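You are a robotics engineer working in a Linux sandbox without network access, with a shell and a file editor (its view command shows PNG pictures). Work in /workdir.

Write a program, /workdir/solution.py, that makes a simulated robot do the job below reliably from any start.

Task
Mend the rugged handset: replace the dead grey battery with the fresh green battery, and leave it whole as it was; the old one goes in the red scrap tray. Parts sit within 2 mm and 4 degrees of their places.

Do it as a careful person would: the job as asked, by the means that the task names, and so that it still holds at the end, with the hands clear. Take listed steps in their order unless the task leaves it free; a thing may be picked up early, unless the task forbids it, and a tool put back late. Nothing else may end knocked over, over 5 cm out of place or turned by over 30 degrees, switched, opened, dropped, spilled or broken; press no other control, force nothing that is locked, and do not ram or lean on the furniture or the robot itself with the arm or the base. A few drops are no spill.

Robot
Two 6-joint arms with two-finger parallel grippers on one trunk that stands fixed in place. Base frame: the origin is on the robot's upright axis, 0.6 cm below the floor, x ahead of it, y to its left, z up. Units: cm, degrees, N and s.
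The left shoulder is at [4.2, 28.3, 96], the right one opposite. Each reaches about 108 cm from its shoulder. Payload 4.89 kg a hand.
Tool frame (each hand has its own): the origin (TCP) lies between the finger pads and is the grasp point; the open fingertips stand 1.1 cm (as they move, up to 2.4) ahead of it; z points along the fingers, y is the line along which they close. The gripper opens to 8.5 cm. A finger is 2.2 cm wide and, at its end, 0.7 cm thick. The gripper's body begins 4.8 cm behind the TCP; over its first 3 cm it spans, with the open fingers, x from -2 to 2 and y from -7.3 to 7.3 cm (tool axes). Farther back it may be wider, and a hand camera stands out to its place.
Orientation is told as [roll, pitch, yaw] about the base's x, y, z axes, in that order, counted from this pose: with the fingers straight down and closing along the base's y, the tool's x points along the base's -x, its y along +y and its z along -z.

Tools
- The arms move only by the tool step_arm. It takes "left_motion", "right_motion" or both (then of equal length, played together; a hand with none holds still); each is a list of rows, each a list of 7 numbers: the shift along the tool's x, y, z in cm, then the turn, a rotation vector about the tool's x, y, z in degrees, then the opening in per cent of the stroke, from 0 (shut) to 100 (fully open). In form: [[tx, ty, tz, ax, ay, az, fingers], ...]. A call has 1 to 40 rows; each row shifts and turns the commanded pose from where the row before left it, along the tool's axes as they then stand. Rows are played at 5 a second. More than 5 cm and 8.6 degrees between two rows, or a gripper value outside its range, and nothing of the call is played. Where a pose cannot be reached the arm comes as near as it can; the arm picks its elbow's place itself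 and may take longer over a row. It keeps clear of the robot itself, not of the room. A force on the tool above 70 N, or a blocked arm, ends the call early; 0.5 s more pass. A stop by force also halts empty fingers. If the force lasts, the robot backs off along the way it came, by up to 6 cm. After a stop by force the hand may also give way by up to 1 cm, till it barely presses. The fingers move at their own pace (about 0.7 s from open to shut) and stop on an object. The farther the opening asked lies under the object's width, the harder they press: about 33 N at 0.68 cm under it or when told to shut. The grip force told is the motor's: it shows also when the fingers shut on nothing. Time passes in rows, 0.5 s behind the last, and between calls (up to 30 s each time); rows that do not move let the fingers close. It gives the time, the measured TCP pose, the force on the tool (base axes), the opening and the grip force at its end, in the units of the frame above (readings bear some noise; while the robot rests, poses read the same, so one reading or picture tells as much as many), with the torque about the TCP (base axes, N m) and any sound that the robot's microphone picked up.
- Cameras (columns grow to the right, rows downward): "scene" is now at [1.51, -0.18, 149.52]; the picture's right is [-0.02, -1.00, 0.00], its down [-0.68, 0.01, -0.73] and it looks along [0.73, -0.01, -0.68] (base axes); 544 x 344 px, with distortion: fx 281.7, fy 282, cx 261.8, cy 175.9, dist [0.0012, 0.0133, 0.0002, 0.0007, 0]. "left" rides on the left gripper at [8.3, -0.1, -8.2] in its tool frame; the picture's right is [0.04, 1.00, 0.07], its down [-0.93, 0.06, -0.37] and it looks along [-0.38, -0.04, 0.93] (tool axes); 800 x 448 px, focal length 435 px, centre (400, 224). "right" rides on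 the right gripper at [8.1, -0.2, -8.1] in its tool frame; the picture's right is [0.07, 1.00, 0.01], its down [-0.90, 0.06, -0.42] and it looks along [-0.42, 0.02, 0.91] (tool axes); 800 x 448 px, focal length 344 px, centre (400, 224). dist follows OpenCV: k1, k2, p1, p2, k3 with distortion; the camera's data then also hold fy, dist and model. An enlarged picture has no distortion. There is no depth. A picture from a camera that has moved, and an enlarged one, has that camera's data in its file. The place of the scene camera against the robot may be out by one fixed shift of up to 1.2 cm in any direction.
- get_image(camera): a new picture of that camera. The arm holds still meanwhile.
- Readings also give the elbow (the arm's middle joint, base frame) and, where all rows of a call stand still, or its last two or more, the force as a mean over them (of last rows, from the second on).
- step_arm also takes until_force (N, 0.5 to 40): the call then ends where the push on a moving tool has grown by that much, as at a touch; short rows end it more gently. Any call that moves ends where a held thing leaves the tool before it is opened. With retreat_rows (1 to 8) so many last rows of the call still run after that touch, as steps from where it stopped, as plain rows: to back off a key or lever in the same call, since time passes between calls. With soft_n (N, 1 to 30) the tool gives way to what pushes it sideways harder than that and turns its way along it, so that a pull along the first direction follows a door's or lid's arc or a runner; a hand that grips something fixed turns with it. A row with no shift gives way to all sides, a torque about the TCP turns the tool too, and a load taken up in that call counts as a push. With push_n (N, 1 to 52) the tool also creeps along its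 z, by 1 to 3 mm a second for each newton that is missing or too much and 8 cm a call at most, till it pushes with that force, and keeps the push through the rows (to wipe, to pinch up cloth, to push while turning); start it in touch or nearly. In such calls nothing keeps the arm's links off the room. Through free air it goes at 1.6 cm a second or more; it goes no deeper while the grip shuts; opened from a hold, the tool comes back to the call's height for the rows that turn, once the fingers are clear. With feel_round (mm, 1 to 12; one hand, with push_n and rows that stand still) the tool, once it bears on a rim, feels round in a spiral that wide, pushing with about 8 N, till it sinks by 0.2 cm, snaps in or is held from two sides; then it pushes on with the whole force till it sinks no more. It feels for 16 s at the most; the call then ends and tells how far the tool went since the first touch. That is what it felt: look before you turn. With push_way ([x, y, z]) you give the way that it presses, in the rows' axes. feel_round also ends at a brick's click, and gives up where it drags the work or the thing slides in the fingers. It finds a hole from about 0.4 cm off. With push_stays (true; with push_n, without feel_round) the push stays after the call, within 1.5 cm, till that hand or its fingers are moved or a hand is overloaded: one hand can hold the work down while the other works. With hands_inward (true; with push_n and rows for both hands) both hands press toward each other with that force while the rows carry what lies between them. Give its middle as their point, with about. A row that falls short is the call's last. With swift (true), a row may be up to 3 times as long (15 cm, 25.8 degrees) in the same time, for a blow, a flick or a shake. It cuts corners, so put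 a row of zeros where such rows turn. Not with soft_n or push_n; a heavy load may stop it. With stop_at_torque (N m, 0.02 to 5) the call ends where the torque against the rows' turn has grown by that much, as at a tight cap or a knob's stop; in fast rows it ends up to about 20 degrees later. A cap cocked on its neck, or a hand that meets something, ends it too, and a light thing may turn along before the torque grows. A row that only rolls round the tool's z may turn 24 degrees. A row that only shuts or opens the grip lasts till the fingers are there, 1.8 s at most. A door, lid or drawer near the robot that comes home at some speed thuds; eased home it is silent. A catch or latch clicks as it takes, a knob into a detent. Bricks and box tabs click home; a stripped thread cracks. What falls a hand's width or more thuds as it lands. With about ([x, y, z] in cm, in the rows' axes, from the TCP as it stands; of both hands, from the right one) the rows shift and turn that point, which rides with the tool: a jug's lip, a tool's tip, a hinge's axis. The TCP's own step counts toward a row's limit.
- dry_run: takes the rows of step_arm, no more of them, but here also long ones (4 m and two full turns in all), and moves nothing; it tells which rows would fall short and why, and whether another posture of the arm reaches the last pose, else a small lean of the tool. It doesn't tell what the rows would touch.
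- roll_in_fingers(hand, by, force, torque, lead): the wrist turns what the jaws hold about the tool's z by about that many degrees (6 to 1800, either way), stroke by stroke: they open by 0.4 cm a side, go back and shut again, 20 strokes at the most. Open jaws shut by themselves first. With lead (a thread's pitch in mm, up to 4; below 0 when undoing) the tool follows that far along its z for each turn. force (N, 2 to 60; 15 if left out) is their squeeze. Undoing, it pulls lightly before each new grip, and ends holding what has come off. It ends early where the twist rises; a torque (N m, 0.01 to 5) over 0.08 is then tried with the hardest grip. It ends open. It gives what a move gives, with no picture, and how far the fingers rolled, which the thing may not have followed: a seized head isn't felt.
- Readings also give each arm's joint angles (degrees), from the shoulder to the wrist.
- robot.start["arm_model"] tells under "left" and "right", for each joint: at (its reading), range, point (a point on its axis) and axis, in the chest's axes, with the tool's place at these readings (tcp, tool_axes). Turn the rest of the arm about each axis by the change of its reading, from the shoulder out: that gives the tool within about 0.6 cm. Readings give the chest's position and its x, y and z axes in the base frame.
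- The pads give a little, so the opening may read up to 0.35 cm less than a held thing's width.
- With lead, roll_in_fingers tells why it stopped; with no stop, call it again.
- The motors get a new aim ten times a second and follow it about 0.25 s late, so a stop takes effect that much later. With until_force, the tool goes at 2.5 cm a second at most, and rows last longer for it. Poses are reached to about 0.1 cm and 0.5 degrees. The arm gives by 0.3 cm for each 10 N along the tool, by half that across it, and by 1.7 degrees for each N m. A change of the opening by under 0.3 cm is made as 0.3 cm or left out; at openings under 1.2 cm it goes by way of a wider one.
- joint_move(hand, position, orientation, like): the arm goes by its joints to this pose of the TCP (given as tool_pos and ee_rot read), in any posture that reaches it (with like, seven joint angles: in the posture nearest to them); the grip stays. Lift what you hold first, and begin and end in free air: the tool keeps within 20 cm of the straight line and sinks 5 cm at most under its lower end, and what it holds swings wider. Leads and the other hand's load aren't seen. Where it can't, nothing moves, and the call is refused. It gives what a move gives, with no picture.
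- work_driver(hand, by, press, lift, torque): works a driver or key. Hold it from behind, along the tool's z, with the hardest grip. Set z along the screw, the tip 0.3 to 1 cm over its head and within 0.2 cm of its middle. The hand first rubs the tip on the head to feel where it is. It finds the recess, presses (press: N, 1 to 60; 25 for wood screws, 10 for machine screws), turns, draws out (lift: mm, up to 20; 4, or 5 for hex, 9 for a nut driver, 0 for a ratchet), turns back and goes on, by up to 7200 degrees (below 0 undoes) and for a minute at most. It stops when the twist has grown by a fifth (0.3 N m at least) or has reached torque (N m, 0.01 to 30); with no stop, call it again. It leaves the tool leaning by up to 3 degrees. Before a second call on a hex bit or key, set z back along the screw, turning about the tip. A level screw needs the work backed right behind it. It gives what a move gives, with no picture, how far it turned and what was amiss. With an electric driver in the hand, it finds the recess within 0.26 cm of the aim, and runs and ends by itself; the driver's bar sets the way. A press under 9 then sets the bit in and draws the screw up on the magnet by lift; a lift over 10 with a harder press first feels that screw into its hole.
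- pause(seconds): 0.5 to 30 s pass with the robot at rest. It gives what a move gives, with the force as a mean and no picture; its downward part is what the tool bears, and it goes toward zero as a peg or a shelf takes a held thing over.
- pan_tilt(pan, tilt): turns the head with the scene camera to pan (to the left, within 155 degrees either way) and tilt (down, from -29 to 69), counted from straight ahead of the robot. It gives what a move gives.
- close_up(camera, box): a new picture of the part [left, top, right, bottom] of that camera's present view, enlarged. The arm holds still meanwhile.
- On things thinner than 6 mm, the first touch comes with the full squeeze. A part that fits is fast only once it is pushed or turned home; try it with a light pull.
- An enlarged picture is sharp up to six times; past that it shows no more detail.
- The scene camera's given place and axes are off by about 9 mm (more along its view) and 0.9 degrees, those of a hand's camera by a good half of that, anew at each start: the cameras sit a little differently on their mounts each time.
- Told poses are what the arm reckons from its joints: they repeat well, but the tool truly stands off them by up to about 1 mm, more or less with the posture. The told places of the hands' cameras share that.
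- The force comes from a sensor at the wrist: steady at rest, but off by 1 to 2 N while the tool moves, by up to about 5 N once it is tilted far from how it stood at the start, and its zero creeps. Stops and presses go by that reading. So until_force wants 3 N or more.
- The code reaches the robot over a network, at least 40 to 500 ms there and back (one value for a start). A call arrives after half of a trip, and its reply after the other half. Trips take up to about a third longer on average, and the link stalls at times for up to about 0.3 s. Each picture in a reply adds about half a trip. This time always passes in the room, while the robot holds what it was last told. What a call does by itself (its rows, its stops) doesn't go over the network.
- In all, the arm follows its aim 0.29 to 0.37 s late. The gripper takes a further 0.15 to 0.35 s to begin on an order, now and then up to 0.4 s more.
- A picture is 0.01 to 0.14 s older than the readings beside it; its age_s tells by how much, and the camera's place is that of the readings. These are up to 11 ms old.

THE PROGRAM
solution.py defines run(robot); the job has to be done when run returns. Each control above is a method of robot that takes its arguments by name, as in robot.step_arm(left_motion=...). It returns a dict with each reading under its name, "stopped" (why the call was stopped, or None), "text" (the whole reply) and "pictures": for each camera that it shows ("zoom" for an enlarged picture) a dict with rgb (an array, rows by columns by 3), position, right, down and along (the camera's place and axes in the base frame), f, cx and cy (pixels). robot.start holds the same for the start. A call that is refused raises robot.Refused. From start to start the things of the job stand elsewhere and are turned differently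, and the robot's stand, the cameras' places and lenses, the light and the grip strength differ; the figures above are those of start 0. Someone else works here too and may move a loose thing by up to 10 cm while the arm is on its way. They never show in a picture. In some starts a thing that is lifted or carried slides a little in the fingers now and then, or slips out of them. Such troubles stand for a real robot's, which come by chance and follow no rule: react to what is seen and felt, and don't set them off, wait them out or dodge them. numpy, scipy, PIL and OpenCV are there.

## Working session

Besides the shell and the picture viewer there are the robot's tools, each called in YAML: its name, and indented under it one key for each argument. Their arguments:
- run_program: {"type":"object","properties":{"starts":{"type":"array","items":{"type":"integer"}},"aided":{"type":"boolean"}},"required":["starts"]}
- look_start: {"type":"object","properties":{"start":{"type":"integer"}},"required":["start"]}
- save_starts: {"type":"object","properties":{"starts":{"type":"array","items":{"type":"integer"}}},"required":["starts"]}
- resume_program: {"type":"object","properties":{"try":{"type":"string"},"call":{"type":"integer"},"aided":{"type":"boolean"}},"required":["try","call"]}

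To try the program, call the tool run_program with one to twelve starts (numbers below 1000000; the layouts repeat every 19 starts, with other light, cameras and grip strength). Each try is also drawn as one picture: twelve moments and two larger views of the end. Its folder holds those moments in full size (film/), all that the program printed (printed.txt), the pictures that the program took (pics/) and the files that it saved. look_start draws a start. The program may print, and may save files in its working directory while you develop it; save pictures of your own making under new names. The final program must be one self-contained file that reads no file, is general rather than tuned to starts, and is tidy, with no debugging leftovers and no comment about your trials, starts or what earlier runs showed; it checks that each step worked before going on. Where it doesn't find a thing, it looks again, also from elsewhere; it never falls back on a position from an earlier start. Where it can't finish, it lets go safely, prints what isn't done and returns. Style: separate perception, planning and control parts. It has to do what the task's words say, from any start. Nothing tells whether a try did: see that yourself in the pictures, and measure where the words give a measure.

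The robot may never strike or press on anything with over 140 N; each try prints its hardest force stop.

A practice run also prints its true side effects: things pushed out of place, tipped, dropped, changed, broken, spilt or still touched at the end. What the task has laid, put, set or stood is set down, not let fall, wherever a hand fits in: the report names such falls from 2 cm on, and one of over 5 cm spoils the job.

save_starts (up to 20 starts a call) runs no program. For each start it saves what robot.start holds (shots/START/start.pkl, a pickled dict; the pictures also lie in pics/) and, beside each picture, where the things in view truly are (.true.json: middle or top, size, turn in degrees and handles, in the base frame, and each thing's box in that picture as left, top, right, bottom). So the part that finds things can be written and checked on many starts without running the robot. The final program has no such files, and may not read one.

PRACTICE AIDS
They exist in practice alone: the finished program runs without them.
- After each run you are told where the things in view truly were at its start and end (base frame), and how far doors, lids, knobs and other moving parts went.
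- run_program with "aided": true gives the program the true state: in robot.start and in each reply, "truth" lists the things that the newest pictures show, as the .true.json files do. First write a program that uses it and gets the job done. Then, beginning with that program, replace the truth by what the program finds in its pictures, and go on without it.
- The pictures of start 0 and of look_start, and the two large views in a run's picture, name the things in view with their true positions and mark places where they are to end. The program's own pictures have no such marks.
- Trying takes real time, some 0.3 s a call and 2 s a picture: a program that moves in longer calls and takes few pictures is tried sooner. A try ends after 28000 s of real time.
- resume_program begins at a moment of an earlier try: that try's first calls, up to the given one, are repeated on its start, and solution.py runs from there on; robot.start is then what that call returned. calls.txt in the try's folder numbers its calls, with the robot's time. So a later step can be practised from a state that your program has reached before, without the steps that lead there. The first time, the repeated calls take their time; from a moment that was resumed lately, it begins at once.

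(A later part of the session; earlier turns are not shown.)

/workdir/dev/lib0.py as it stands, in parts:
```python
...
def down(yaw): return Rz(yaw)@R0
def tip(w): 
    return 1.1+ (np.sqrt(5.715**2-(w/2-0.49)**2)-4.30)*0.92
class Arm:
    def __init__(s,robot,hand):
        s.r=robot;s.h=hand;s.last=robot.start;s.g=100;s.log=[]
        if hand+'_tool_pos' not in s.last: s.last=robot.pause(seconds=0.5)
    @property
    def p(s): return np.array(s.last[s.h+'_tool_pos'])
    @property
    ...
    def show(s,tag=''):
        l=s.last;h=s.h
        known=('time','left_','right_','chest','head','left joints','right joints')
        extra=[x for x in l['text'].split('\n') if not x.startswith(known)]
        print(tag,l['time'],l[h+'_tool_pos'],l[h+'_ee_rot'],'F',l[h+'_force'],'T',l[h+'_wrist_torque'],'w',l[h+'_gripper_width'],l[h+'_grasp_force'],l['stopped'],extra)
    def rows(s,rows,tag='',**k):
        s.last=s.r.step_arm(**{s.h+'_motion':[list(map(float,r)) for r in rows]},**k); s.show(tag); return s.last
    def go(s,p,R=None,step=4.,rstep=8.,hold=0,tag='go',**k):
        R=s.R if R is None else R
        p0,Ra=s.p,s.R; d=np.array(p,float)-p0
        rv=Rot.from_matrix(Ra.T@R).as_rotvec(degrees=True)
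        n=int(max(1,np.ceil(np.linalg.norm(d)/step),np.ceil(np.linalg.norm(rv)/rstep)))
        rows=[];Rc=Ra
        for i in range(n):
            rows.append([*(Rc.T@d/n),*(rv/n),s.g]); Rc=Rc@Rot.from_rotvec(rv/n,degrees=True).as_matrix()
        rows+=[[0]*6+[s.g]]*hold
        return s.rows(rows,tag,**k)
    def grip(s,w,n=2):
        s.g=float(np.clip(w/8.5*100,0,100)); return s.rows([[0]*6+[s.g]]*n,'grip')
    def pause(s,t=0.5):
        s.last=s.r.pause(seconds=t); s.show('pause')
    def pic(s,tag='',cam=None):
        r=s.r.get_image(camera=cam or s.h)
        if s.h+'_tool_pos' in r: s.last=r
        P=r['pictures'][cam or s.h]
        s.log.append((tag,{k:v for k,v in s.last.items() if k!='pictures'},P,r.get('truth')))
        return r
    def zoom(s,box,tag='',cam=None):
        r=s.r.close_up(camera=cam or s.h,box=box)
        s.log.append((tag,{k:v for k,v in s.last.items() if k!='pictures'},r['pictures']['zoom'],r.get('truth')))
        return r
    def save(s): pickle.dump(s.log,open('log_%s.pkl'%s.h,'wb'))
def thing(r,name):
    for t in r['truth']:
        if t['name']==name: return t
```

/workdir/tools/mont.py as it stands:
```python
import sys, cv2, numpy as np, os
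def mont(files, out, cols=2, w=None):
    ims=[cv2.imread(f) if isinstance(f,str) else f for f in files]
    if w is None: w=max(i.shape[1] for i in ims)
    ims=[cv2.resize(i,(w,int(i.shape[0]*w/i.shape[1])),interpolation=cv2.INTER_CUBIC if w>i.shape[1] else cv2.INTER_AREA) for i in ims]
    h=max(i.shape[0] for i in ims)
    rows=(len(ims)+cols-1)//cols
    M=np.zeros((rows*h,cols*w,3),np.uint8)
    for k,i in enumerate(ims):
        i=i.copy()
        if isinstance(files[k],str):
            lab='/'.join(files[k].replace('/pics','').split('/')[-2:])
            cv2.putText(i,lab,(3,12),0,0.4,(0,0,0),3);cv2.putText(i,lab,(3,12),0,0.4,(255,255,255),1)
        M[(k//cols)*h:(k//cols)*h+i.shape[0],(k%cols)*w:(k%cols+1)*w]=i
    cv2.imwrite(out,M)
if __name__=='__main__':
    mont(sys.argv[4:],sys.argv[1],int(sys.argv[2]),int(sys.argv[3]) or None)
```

```bash
cd /workdir; cut -c1-330 runs/003_start1/printed.txt; ls runs/003_start1 runs/003_start1/pics; python3 tools/mont.py tmp/m.png 2 800 $(ls runs/003_start1/pics/*.png | tail -n +4 | head -8);  python3 tools/mont.py tmp/m2.png 2 800 $(ls runs/003_start1/pics/*.png | tail -n 8)
```

```text
{'name': 'yellow battery cover', 'centre': [56.1, 9.5, 77.8], 'size': [12.9, 5.5, 1.2], 'yaw': -77.0, 'tilt': 0, 'foot_top_z': [77.2, 78.4]}
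go 3.4 [56.08, 9.5, 103.95] [0.0, 0.1, 103.0] F [0.1, 0.7, 0.2] T [-0.1, 0.02, 0.01] w 8.53 0.0 None []
pause 4.7 [56.09, 9.55, 103.92] [0.0, 0.1, 103.0] F [-0.1, 0.5, 0.2] T [-0.06, 0.0, 0.01] w 8.53 0.0 None []
pause 6.0 [56.08, 9.55, 103.92] [0.0, 0.1, 103.0] F [0.2, 0.6, 0.1] T [-0.09, 0.05, 0.01] w 8.53 0.2 None []
go 7.9 [56.14, 9.49, 88.42] [0.0, 0.0, 103.0] F [-0.4, -0.1, 0.4] T [0.02, -0.04, 0.01] w 8.53 0.1 None []
pause 9.3 [56.12, 9.5, 88.42] [0.0, 0.1, 103.0] F [-0.5, 0.2, 0.3] T [-0.03, -0.07, 0.01] w 8.53 0.0 None []
taken dict_keys(['stopped', 'text', 'taken', 'truth', 'pictures'])
go 11.5 [56.06, 9.51, 82.37] [0.0, 0.0, 103.0] F [-0.2, 0.0, 0.5] T [0.0, -0.03, 0.01] w 8.53 0.0 None []
grip 14.3 [56.06, 9.5, 82.39] [-0.1, -0.4, 103.0] F [-0.5, -0.2, 0.3] T [0.03, -0.06, 0.0] w 7.04 0.0 None []
go 16.4 [56.1, 9.49, 79.4] [0.0, 0.1, 103.0] F [-0.3, 0.2, 0.2] T [-0.01, -0.04, 0.0] w 7.04 0.0 None []
grip 19.0 [56.14, 9.5, 79.43] [-0.1, 0.0, 103.0] F [-0.5, 0.2, -0.1] T [-0.01, -0.07, 0.0] w 5.47 36.6 None []
pull 20.6 [56.14, 9.5, 79.43] [-0.1, 0.0, 103.0] F [0.1, 0.0, -2.7] T [0.0, -0.05, 0.01] w 5.47 36.1 None []
pull 21.7 [56.14, 9.5, 79.44] [-0.1, 0.0, 103.0] F [0.2, -0.2, -8.9] T [-0.04, -0.09, 0.01] w 5.47 35.9 None []
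pull 22.9 [56.14, 9.5, 79.44] [-0.1, 0.0, 103.0] F [0.0, -0.4, -15.2] T [-0.02, -0.1, 0.0] w 5.47 36.4 None []
pull 24.1 [56.12, 9.51, 80.24] [0.0, 0.1, 103.0] F [0.1, 0.8, -0.2] T [-0.09, 0.02, -0.01] w 5.47 36.2 None ['heard: pop']
pull 25.3 [56.1, 9.48, 80.43] [0.1, 0.1, 103.0] F [0.0, -0.1, -0.9] T [0.02, 0.0, -0.01] w 5.47 36.3 None []
pull 26.4 [56.1, 9.47, 80.61] [0.1, 0.1, 103.0] F [-0.2, -0.1, -0.6] T [0.02, -0.02, -0.01] w 5.47 36.4 None []
pull 27.5 [56.09, 9.47, 80.81] [0.1, 0.1, 103.0] F [-0.3, 0.1, -0.8] T [-0.01, -0.05, -0.01] w 5.47 36.3 None []
pull 28.7 [56.09, 9.47, 81.01] [0.1, 0.1, 103.0] F [-0.5, 0.0, -0.4] T [0.0, -0.06, 0.0] w 5.47 36.6 None []
up 30.6 [56.09, 9.47, 83.98] [0.1, 0.1, 103.0] F [-0.2, -0.2, -0.6] T [0.02, -0.02, -0.01] w 5.47 36.2 None []
up 32.6 [56.07, 9.5, 87.05] [0.1, 0.1, 103.0] F [-0.1, -0.2, -0.7] T [0.04, 0.01, -0.01] w 5.47 36.8 None []
go 35.8 [44.08, -1.92, 87.01] [0.1, 0.1, 103.0] F [-0.3, 0.2, -0.5] T [-0.02, -0.03, -0.01] w 5.47 35.9 None []
go 37.7 [44.0, -2.01, 79.0] [0.1, 0.1, 103.0] F [-0.2, 0.5, -0.4] T [-0.06, -0.02, 0.01] w 5.47 36.6 None []
go 41.0 [44.03, -2.05, 76.32] [0.1, 0.1, 103.0] F [0.0, 0.3, 1.5] T [0.02, 0.01, 0.02] w 5.47 36.7 stopped in row 12 (left hand): the force on the tool changed by as much as was asked; the commanded pose now lies on the row's line, as far along as the tool got ["stopped in row 12 (left hand): the force on the tool changed by as 
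pause 42.3 [44.03, -2.05, 76.35] [-0.1, -0.2, 103.0] F [-0.1, -0.1, 1.1] T [-0.04, -0.03, 0.01] w 5.47 36.4 None []
grip 44.6 [44.03, -2.05, 76.35] [-0.1, -0.2, 103.0] F [0.1, 0.3, 0.1] T [-0.04, 0.03, 0.01] w 7.48 0.0 None []
go 46.1 [43.99, -2.04, 88.33] [-0.1, -0.2, 103.0] F [-0.3, 0.2, -0.2] T [-0.03, -0.02, -0.01] w 7.48 0.1 None []
grip 48.3 [43.98, -2.04, 88.32] [-0.1, -0.2, 103.0] F [-0.1, 0.2, -0.2] T [-0.02, 0.0, 0.0] w 8.48 0.0 None []
go 50.6 [56.13, 9.53, 88.36] [-0.1, -0.2, 103.0] F [-0.6, -0.1, -0.2] T [0.02, -0.08, 0.0] w 8.48 0.0 None []
[{'name': 'fresh green battery', 'centre': [40.3, 14.3, 74.5], 'size': [5.9, 3.9, 0.9], 'yaw': -176.0, 'tilt': 0, 'foot_top_z': [74.0, 75.0]}, {'name': 'yellow battery cover', 'centre': [44.0, -2.0, 74.6], 'size': [12.9, 5.5, 1.2], 'yaw': -77.0, 'tilt': 0, 'foot_top_z': [74.0, 75.2]}, {'name': 'dead grey battery', 'centre': [55.
go 52.8 [56.08, 9.47, 82.44] [0.1, 0.2, 103.0] F [0.1, 0.2, 0.8] T [-0.03, 0.02, -0.01] w 8.48 0.0 None []
go 57.9 [51.1, 9.51, 86.42] [-0.1, -0.2, 13.2] F [-0.5, 0.1, -0.4] T [-0.01, -0.06, 0.0] w 8.48 0.0 None []
go 60.3 [58.12, 9.44, 82.35] [0.1, 0.2, 12.8] F [-1.0, 0.2, 0.0] T [-0.02, -0.13, 0.0] w 8.48 0.0 None []
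go 63.9 [45.99, 34.5, 98.38] [0.1, 0.1, 12.8] F [0.0, -0.4, -0.2] T [0.06, -0.01, -0.01] w 8.48 0.0 None []
runs/003_start1:
calls.txt
film
film.png
log_left.pkl
pics
printed.txt
solution.py

runs/003_start1/pics:
000_left.json
000_left.png
000_right.json
000_right.png
000_scene.json
000_scene.png
007_left.json
007_left.png
010_left.json
010_left.png
011_zoom.json
011_zoom.png
014_left.json
014_left.png
017_left.json
017_left.png
028_left.json
028_left.png
030_left.json
030_left.png
033_left.json
033_left.png
039_left.json
039_left.png
043_left.json
043_left.png
047_left.json
047_left.png
049_left.json
049_left.png
050_zoom.json
050_zoom.png
051_zoom.json
051_zoom.png
054_left.json
054_left.png
056_left.json
056_left.png
059_zoom.json
059_zoom.png
```

View /workdir/tmp/m.png

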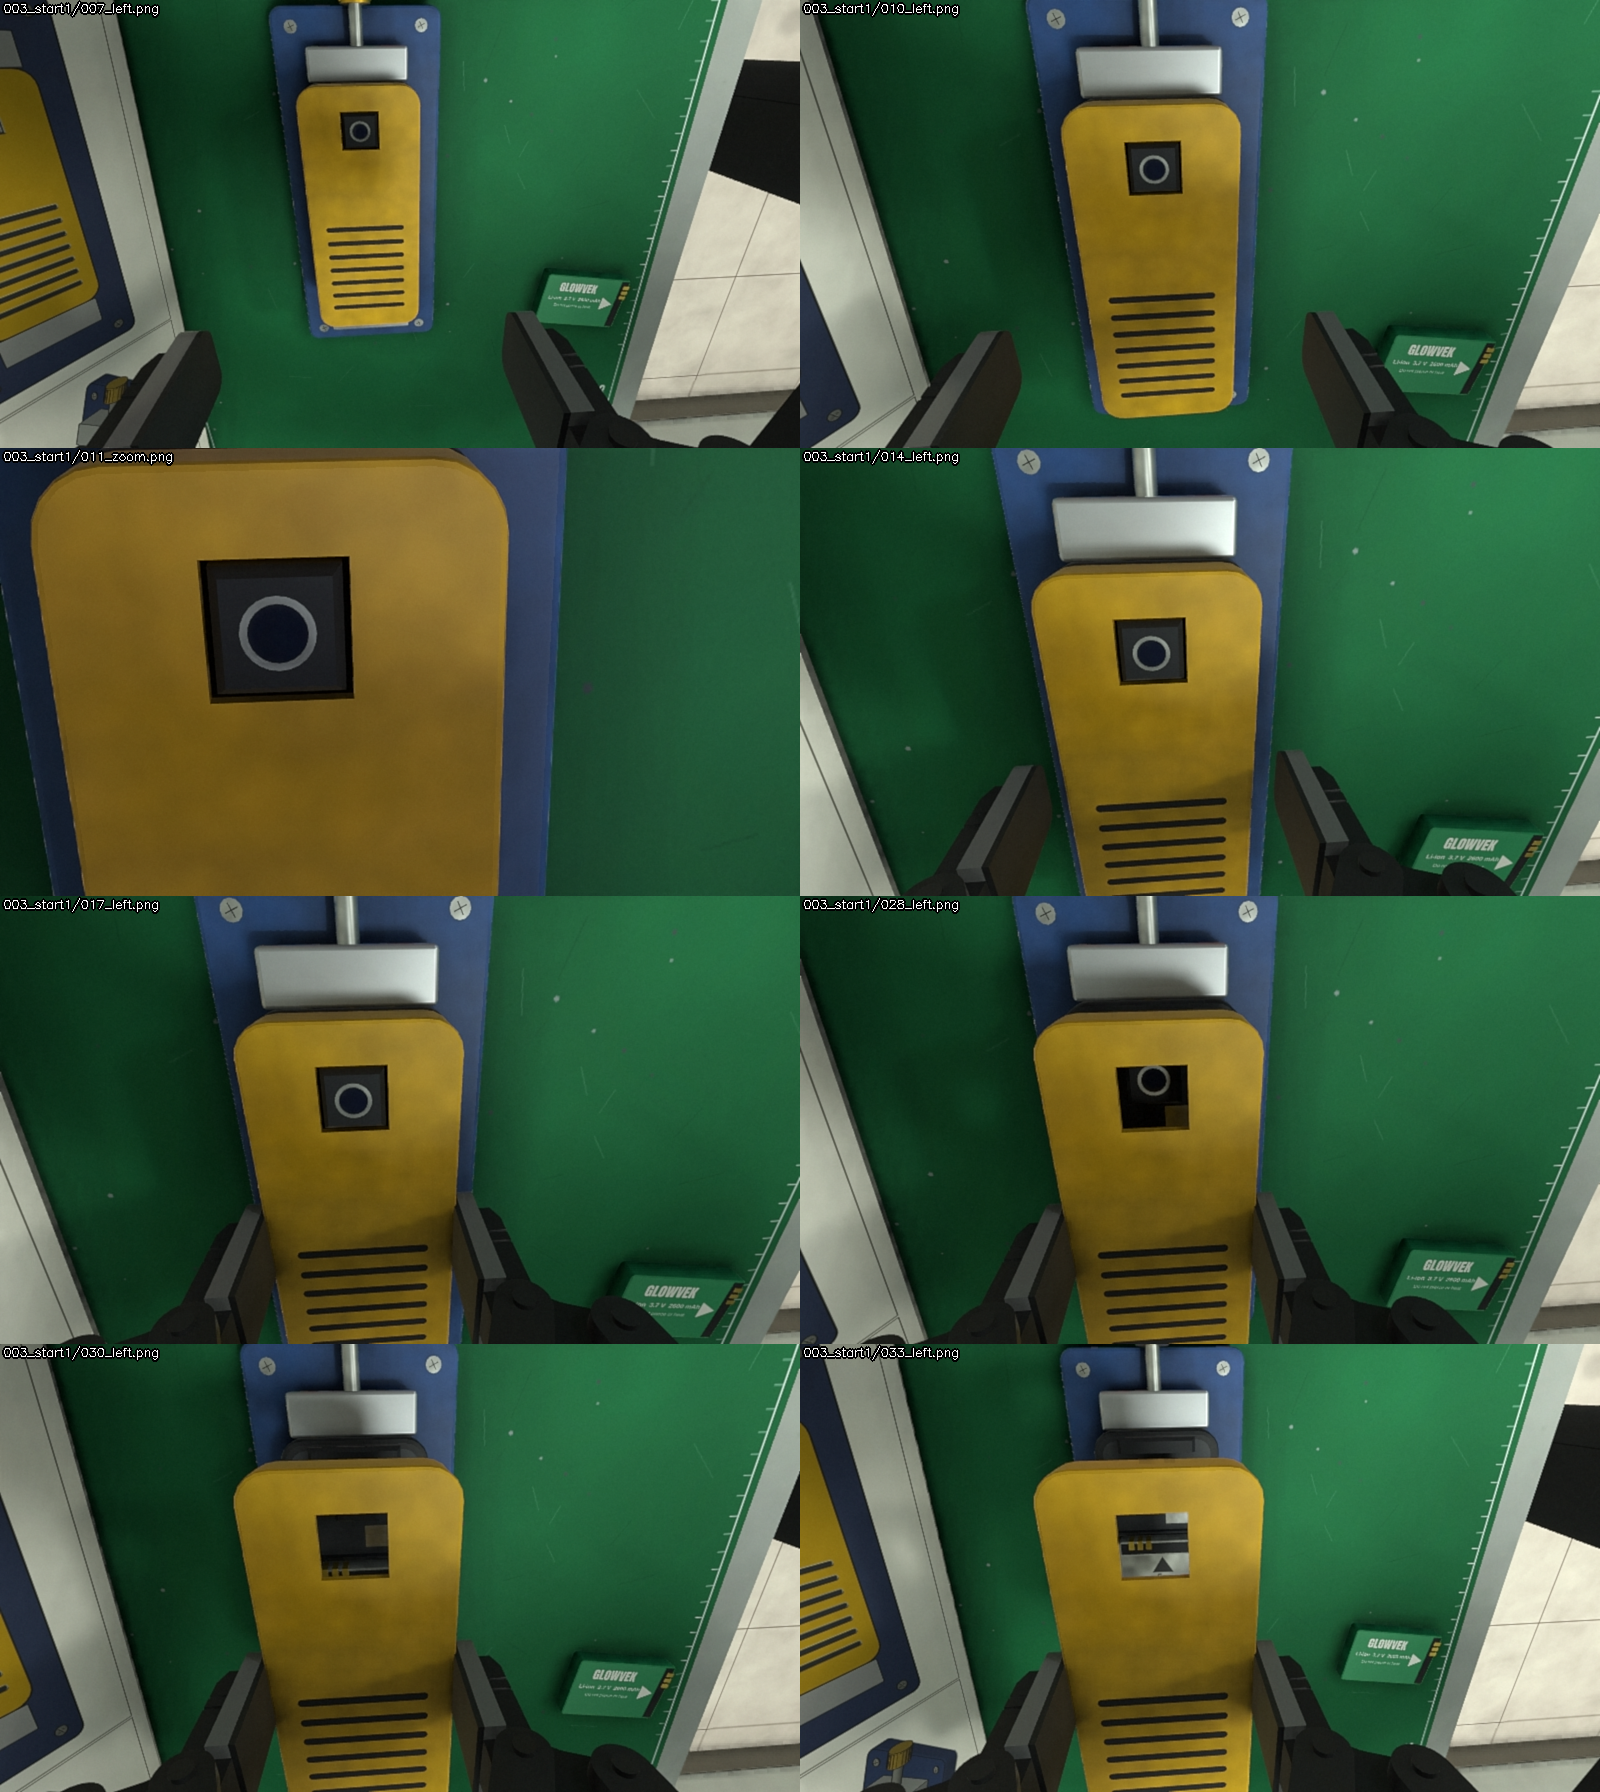

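View /workdir/tmp/m2.png

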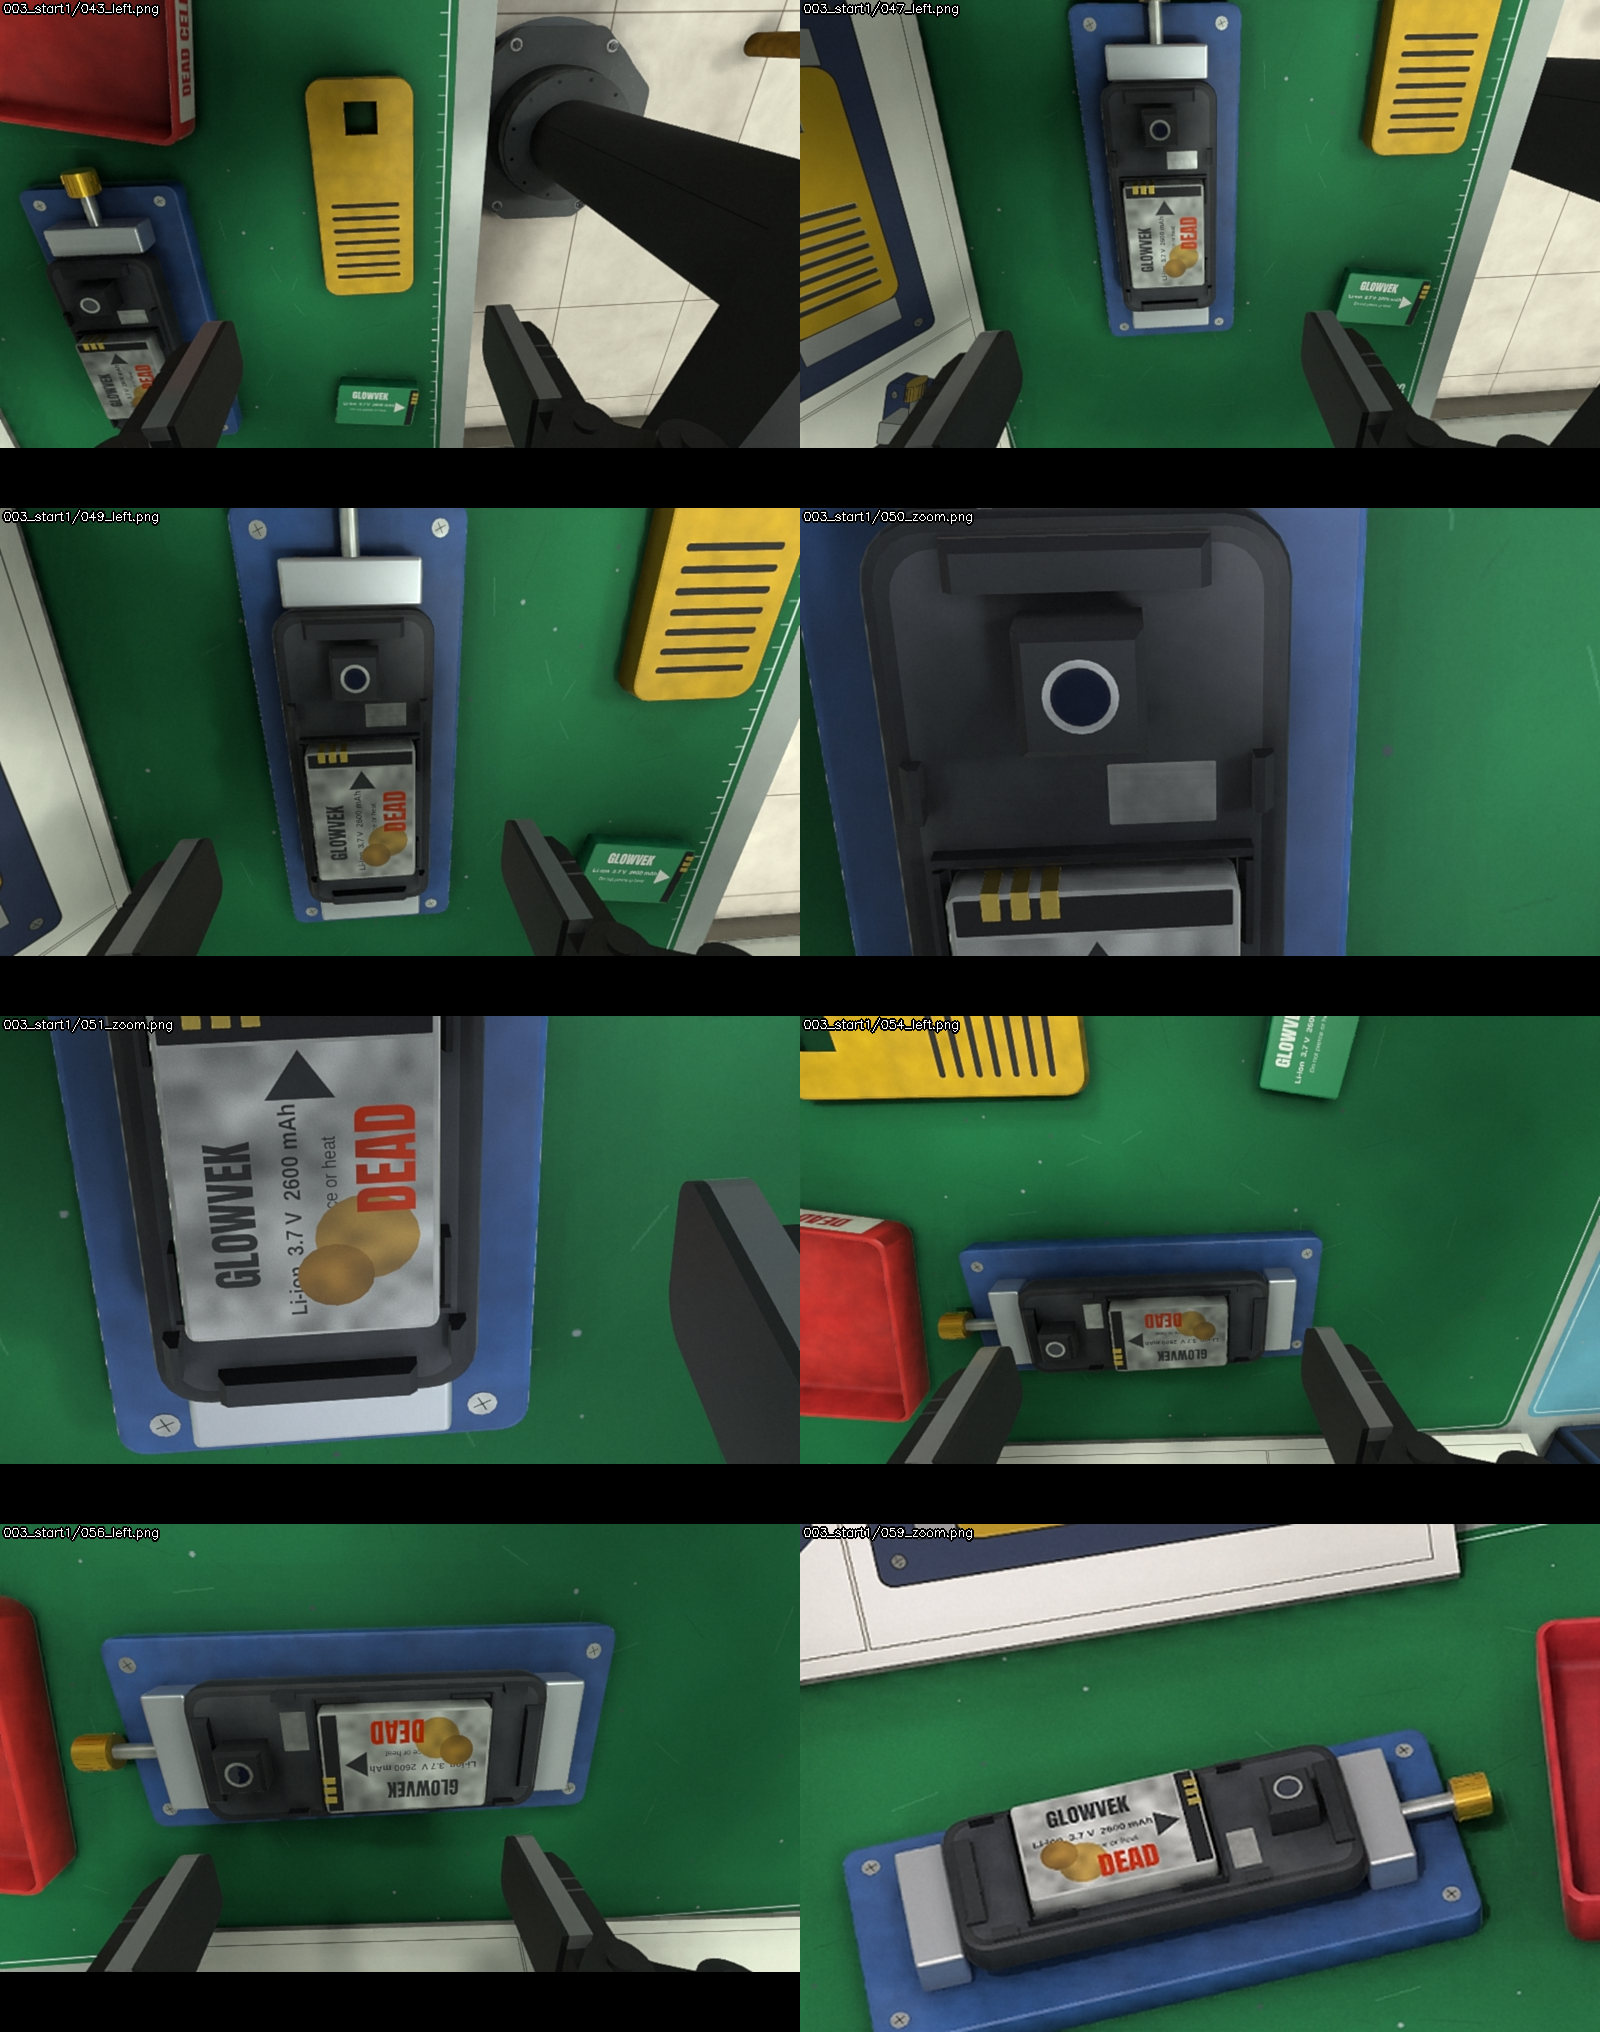

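```bash
cd /workdir; python3 - <<'EOF'
s=open('dev/lib0.py').read()
s=s.replace("""        if hand+'_tool_pos' not in s.last: s.last=robot.pause(seconds=0.5)
""","""        if hand+'_tool_pos' not in s.last: s.last=robot.pause(seconds=0.5)
        s.cp,s.cR=s.p,s.R
""")
s=s.replace("""        s.last=s.r.step_arm(**{s.h+'_motion':[list(map(float,r)) for r in rows]},**k); s.show(tag); return s.last""",
"""        s.last=s.r.step_arm(**{s.h+'_motion':[list(map(float,r)) for r in rows]},**k)
        p0=s.cp.copy()
        for r in rows:
            s.cp=s.cp+s.cR@np.array(r[:3]); s.cR=s.cR@Rot.from_rotvec(r[3:6],degrees=True).as_matrix()
        if s.last['stopped']:
            d=s.cp-p0; d/=np.linalg.norm(d)+1e-9; s.cp=p0+d*((s.p-p0)@d)
        s.show(tag); return s.last""")
s=s.replace("R=s.R if R is None else R\n        p0,Ra=s.p,s.R;","R=s.cR if R is None else R\n        p0,Ra=s.cp,s.cR;")
s=s.replace("l[h+'_ee_rot'],'F'","l[h+'_ee_rot'],'err',np.round(s.p-s.cp,2),'F'").replace("l['stopped'],extra","[e[:60] for e in extra]")
open('dev/lib0.py','w').write(s)
EOF
cat > dev/e2.py <<'EOF'
def run(robot):
    a=Arm(robot,'left')
    c=thing(robot.start,'yellow battery cover'); print(c)
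    C=np.array(c['centre']); top=c['foot_top_z'][1]; bot=c['foot_top_z'][0]; W=c['size'][1]
    f=thing(robot.start,'fresh green battery'); t=thing(robot.start,'cell tray')
    yaw=c['yaw']+180
    R=down(yaw)
    a.go([C[0],C[1],104],R)
    a.go([C[0],C[1],top+4],R,hold=2)
    a.grip(W+1.5)
    zc=bot+0.2+tip(W)
    a.go([C[0],C[1],zc],R,step=1,until_force=8)
    a.grip(0,3); a.pic('g')
    a.go(a.cp+[0,0,2],step=.2)
    a.go(a.cp+[0,0,5],step=1)
    P=np.array([44,-2,a.p[2]])
    a.go(P,R,step=2); 
    a.go([P[0],P[1],77.5],R,step=2)
    a.go([P[0],P[1],75],R,step=.1,until_force=5)
    a.grip(W+2); a.go(a.p+[0,0,10])
    u=np.array([np.cos(np.radians(yaw)),np.sin(np.radians(yaw)),0])
    B=C+u*1.13
    zb=bot+0.3+tip(3.9)
    a.go([B[0],B[1],top+4],R,hold=2); a.grip(5.2)
    a.go([B[0],B[1],zb],R,step=.3,until_force=6); a.pic('b0')
    a.grip(0,3); a.pic('b1')
    for i in range(5):
        a.rows([[0,0,-0.2,0,0,0,0]],'pull')
    a.go(a.cp+[0,0,6],step=1); a.pic('b2')
    T=np.array(t['top'])
    a.go([T[0],T[1],a.cp[2]],step=2)
    a.go([T[0],T[1],T[2]+4],step=1)
    a.go([T[0],T[1],T[2]+1],step=.1,until_force=5); a.pic('tray')
    a.grip(5); a.go(a.cp+[0,0,10]); a.pic('tray2')
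    a.go([B[0],B[1],top+8],R); a.go([B[0],B[1],top+4]+u*4,R,hold=2); a.pic('bay'); a.zoom([220,80,520,350])
    F=np.array(f['centre']); Rf=down(f['yaw']+180)
    a.go(a.cp+[0,0,4])
    a.go([F[0],F[1],a.cp[2]],Rf); a.grip(6); a.pic('f0')
    a.go([F[0],F[1],79],Rf);a.go([F[0],F[1],74.05+.3+tip(3.9)],Rf,step=.3,until_force=6); a.pic('f1')
    a.grip(0,3); a.pic('f2')
    a.go(a.cp+[0,0,8],step=1); a.pic('f3')
    a.go([B[0],B[1],a.cp[2]],R,step=2)
    a.go([B[0],B[1],zb+1.5],R,step=1,hold=2); r=a.pic('f4'); print(thing(r,'fresh green battery'))
    a.go([B[0],B[1],zb-1],R,step=.1,until_force=6); r=a.pic('f5'); print(thing(r,'fresh green battery'))
    for i in range(4):
        a.rows([[0,0,0.2,0,0,0,0]],'push')
    a.rows([[0,0,-0.2,0,0,0,0]]*4,'relax')
    a.grip(5); a.go(a.cp+[0,0,5]); r=a.pic('f6'); print(thing(r,'fresh green battery'))
    a.go([P[0],P[1],a.cp[2]]); a.grip(W+2)
    a.go([P[0],P[1],74.05+.25+tip(W)],step=.5,until_force=6); a.grip(0,3); a.pic('c1')
    a.go(a.cp+[0,0,8],step=1)
    a.go([C[0],C[1],a.cp[2]],R,step=2)
    a.go([C[0],C[1],zc+1.5],R,step=1,hold=2); r=a.pic('c2'); print(thing(r,'yellow battery cover'))
    a.go([C[0],C[1],zc-1],R,step=.1,until_force=6); r=a.pic('c3'); print(thing(r,'yellow battery cover'))
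    for i in range(6):
        a.rows([[0,0,0.2,0,0,0,0]],'push')
    a.rows([[0,0,-0.2,0,0,0,0]]*5,'relax')
    a.grip(W+2); a.go(a.cp+[0,0,5]); r=a.pic('c4'); print(thing(r,'yellow battery cover'))
    a.save()
EOF
cat dev/lib0.py dev/e2.py > solution.py
```

```text
(no output)
```

run_program:
  starts: [1]
  aided: true

```text
start 1: the program ran to its end; ended at 141 s after 82 calls; force stops 0; side effects: none; picture: runs/004_start1/film.png
truly, at the start (base frame, cm): fresh green battery middle [40.3, 14.3, 74.5], turned -176.0 degrees; yellow battery cover middle [56.1, 9.5, 77.8], turned -77.0 degrees; cell tray top [59.7, -8.2, 74.4], turned -88.0 degrees; leaflet middle [75.8, 21.1, 87.0], turned -81.0 degrees; red scrap tray middle [59.7, -8.2, 75.3], turned -88.0 degrees; blue plug middle [54.4, 45.8, 74.7], turned -81.0 degrees; blue plug middle [54.0, 47.5, 74.7], turned -60.0 degrees; blue lead middle [42.5, 47.4, 74.2]; white plug middle [48.4, 59.3, 74.5], turned -97.0 degrees
truly, at the end (base frame, cm): fresh green battery middle [55.9, 10.6, 77.7], turned -77.0 degrees; yellow battery cover middle [56.1, 9.5, 77.8], turned -77.0 degrees; dead grey battery middle [59.7, -8.3, 74.9], turned -77.0 degrees; cell tray top [59.7, -8.2, 74.4], turned -88.0 degrees; red scrap tray middle [59.7, -8.2, 75.3], turned -88.0 degrees; leaflet middle [75.8, 21.1, 87.0], turned -81.0 degrees; blue plug middle [54.4, 45.8, 74.7], turned -81.0 degrees; blue plug middle [54.0, 47.5, 74.7], turned -60.0 degrees; blue lead middle [42.5, 47.4, 74.2]
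 [-0.13  0.03 -0.  ] F [0.3, 0.3, -0.1] T [-0.03, 0.05, 0.0] w 7.48 0.2 []
go 113.7 [43.93, -2.0, 76.26] [0.0, -0.1, 102.8] err [-0.07  0.   -0.01] F [0.4, -0.2, 0.1] T [0.03, 0.07, 0.0] w 7.48 0.2 []
grip 115.9 [43.92, -2.0, 76.27] [0.1, -0.1, 102.8] err [-0.08  0.   -0.  ] F [-0.1, -0.3, 0.0] T [0.04, 0.0, 0.0] w 5.47 37.0 []
go 118.9 [43.85, -1.95, 84.27] [0.1, -0.1, 102.8] err [-0.15  0.05 -0.  ] F [0.4, -0.2, -0.7] T [0.04, 0.07, -0.01] w 5.47 36.6 []
go 121.7 [55.99, 9.56, 84.26] [0.0, -0.1, 102.8] err [-0.11  0.06 -0.01] F [-0.3, -0.5, -0.4] T [0.07, -0.05, 0.0] w 5.47 37.0 []
go 123.8 [56.02, 9.54, 80.84] [0.0, -0.1, 102.8] err [-0.08  0.04 -0.03] F [-0.2, 0.0, 0.0] T [0.0, -0.03, 0.0] w 5.47 36.7 []
{'name': 'yellow battery cover', 'centre': [56.0, 9.5, 79.2], 'size': [12.9, 5.5, 1.2], 'yaw': -77.0, 'tilt': 0, 'foot_top_z': [78.6, 79.8]}
go 128.5 [56.09, 9.51, 79.54] [0.1, -0.1, 102.8] err [-0.01  0.01 -0.  ] F [0.7, -0.5, 1.1] T [0.03, -0.04, 0.0] w 5.47 36.1 ['stopped in row 17 (left hand): the force on the tool changed']
{'name': 'yellow battery cover', 'centre': [56.1, 9.5, 77.9], 'size': [12.9, 5.5, 1.2], 'yaw': -77.0, 'tilt': 0, 'foot_top_z': [77.3, 78.5]}
push 130.1 [56.08, 9.51, 79.53] [0.0, -0.1, 102.8] err [-0.02  0.01  0.19] F [2.0, -0.4, 4.6] T [0.1, 0.02, -0.03] w 5.47 36.8 []
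push 131.2 [56.08, 9.51, 79.53] [0.0, -0.1, 102.8] err [-0.02  0.01  0.39] F [1.2, 0.3, 9.3] T [0.05, 0.08, -0.02] w 5.47 36.7 []
push 132.3 [56.09, 9.49, 79.52] [0.0, -0.1, 102.8] err [-0.01 -0.01  0.58] F [0.1, 0.6, 14.0] T [0.07, 0.11, 0.0] w 5.47 36.8 []
push 133.5 [56.11, 9.46, 79.51] [-0.1, 0.0, 102.8] err [ 0.01 -0.04  0.77] F [-0.7, 1.5, 18.3] T [0.05, 0.11, 0.02] w 5.47 36.6 []
push 134.7 [56.14, 9.5, 79.38] [0.0, -0.1, 102.8] err [0.04 0.   0.84] F [-1.8, 2.3, 21.3] T [0.04, 0.2, 0.0] w 5.47 36.1 ['heard: snap']
push 135.8 [56.14, 9.5, 79.38] [0.0, -0.1, 102.8] err [0.04 0.   1.04] F [-3.5, 3.1, 26.5] T [0.04, 0.19, 0.0] w 5.47 37.3 []
relax 137.7 [56.14, 9.5, 79.38] [0.0, -0.1, 102.8] err [0.04 0.   0.04] F [2.8, -0.2, 2.7] T [0.01, 0.02, 0.0] w 5.47 36.1 []
grip 139.4 [56.03, 9.48, 79.31] [0.0, -0.1, 102.8] err [-0.07 -0.02 -0.03] F [-0.2, 0.4, 0.4] T [-0.05, -0.03, 0.01] w 7.48 0.1 []
go 140.8 [56.01, 9.51, 84.32] [0.0, 0.0, 102.8] err [-0.09  0.01 -0.02] F [0.0, -0.2, -0.6] T [0.04, 0.02, -0.02] w 7.48 0.1 []
{'name': 'yellow battery cover', 'centre': [56.1, 9.5, 77.8], 'size': [12.9, 5.5, 1.2], 'yaw': -77.0, 'tilt': 0, 'foot_top_z': [77.2, 78.4]}
```

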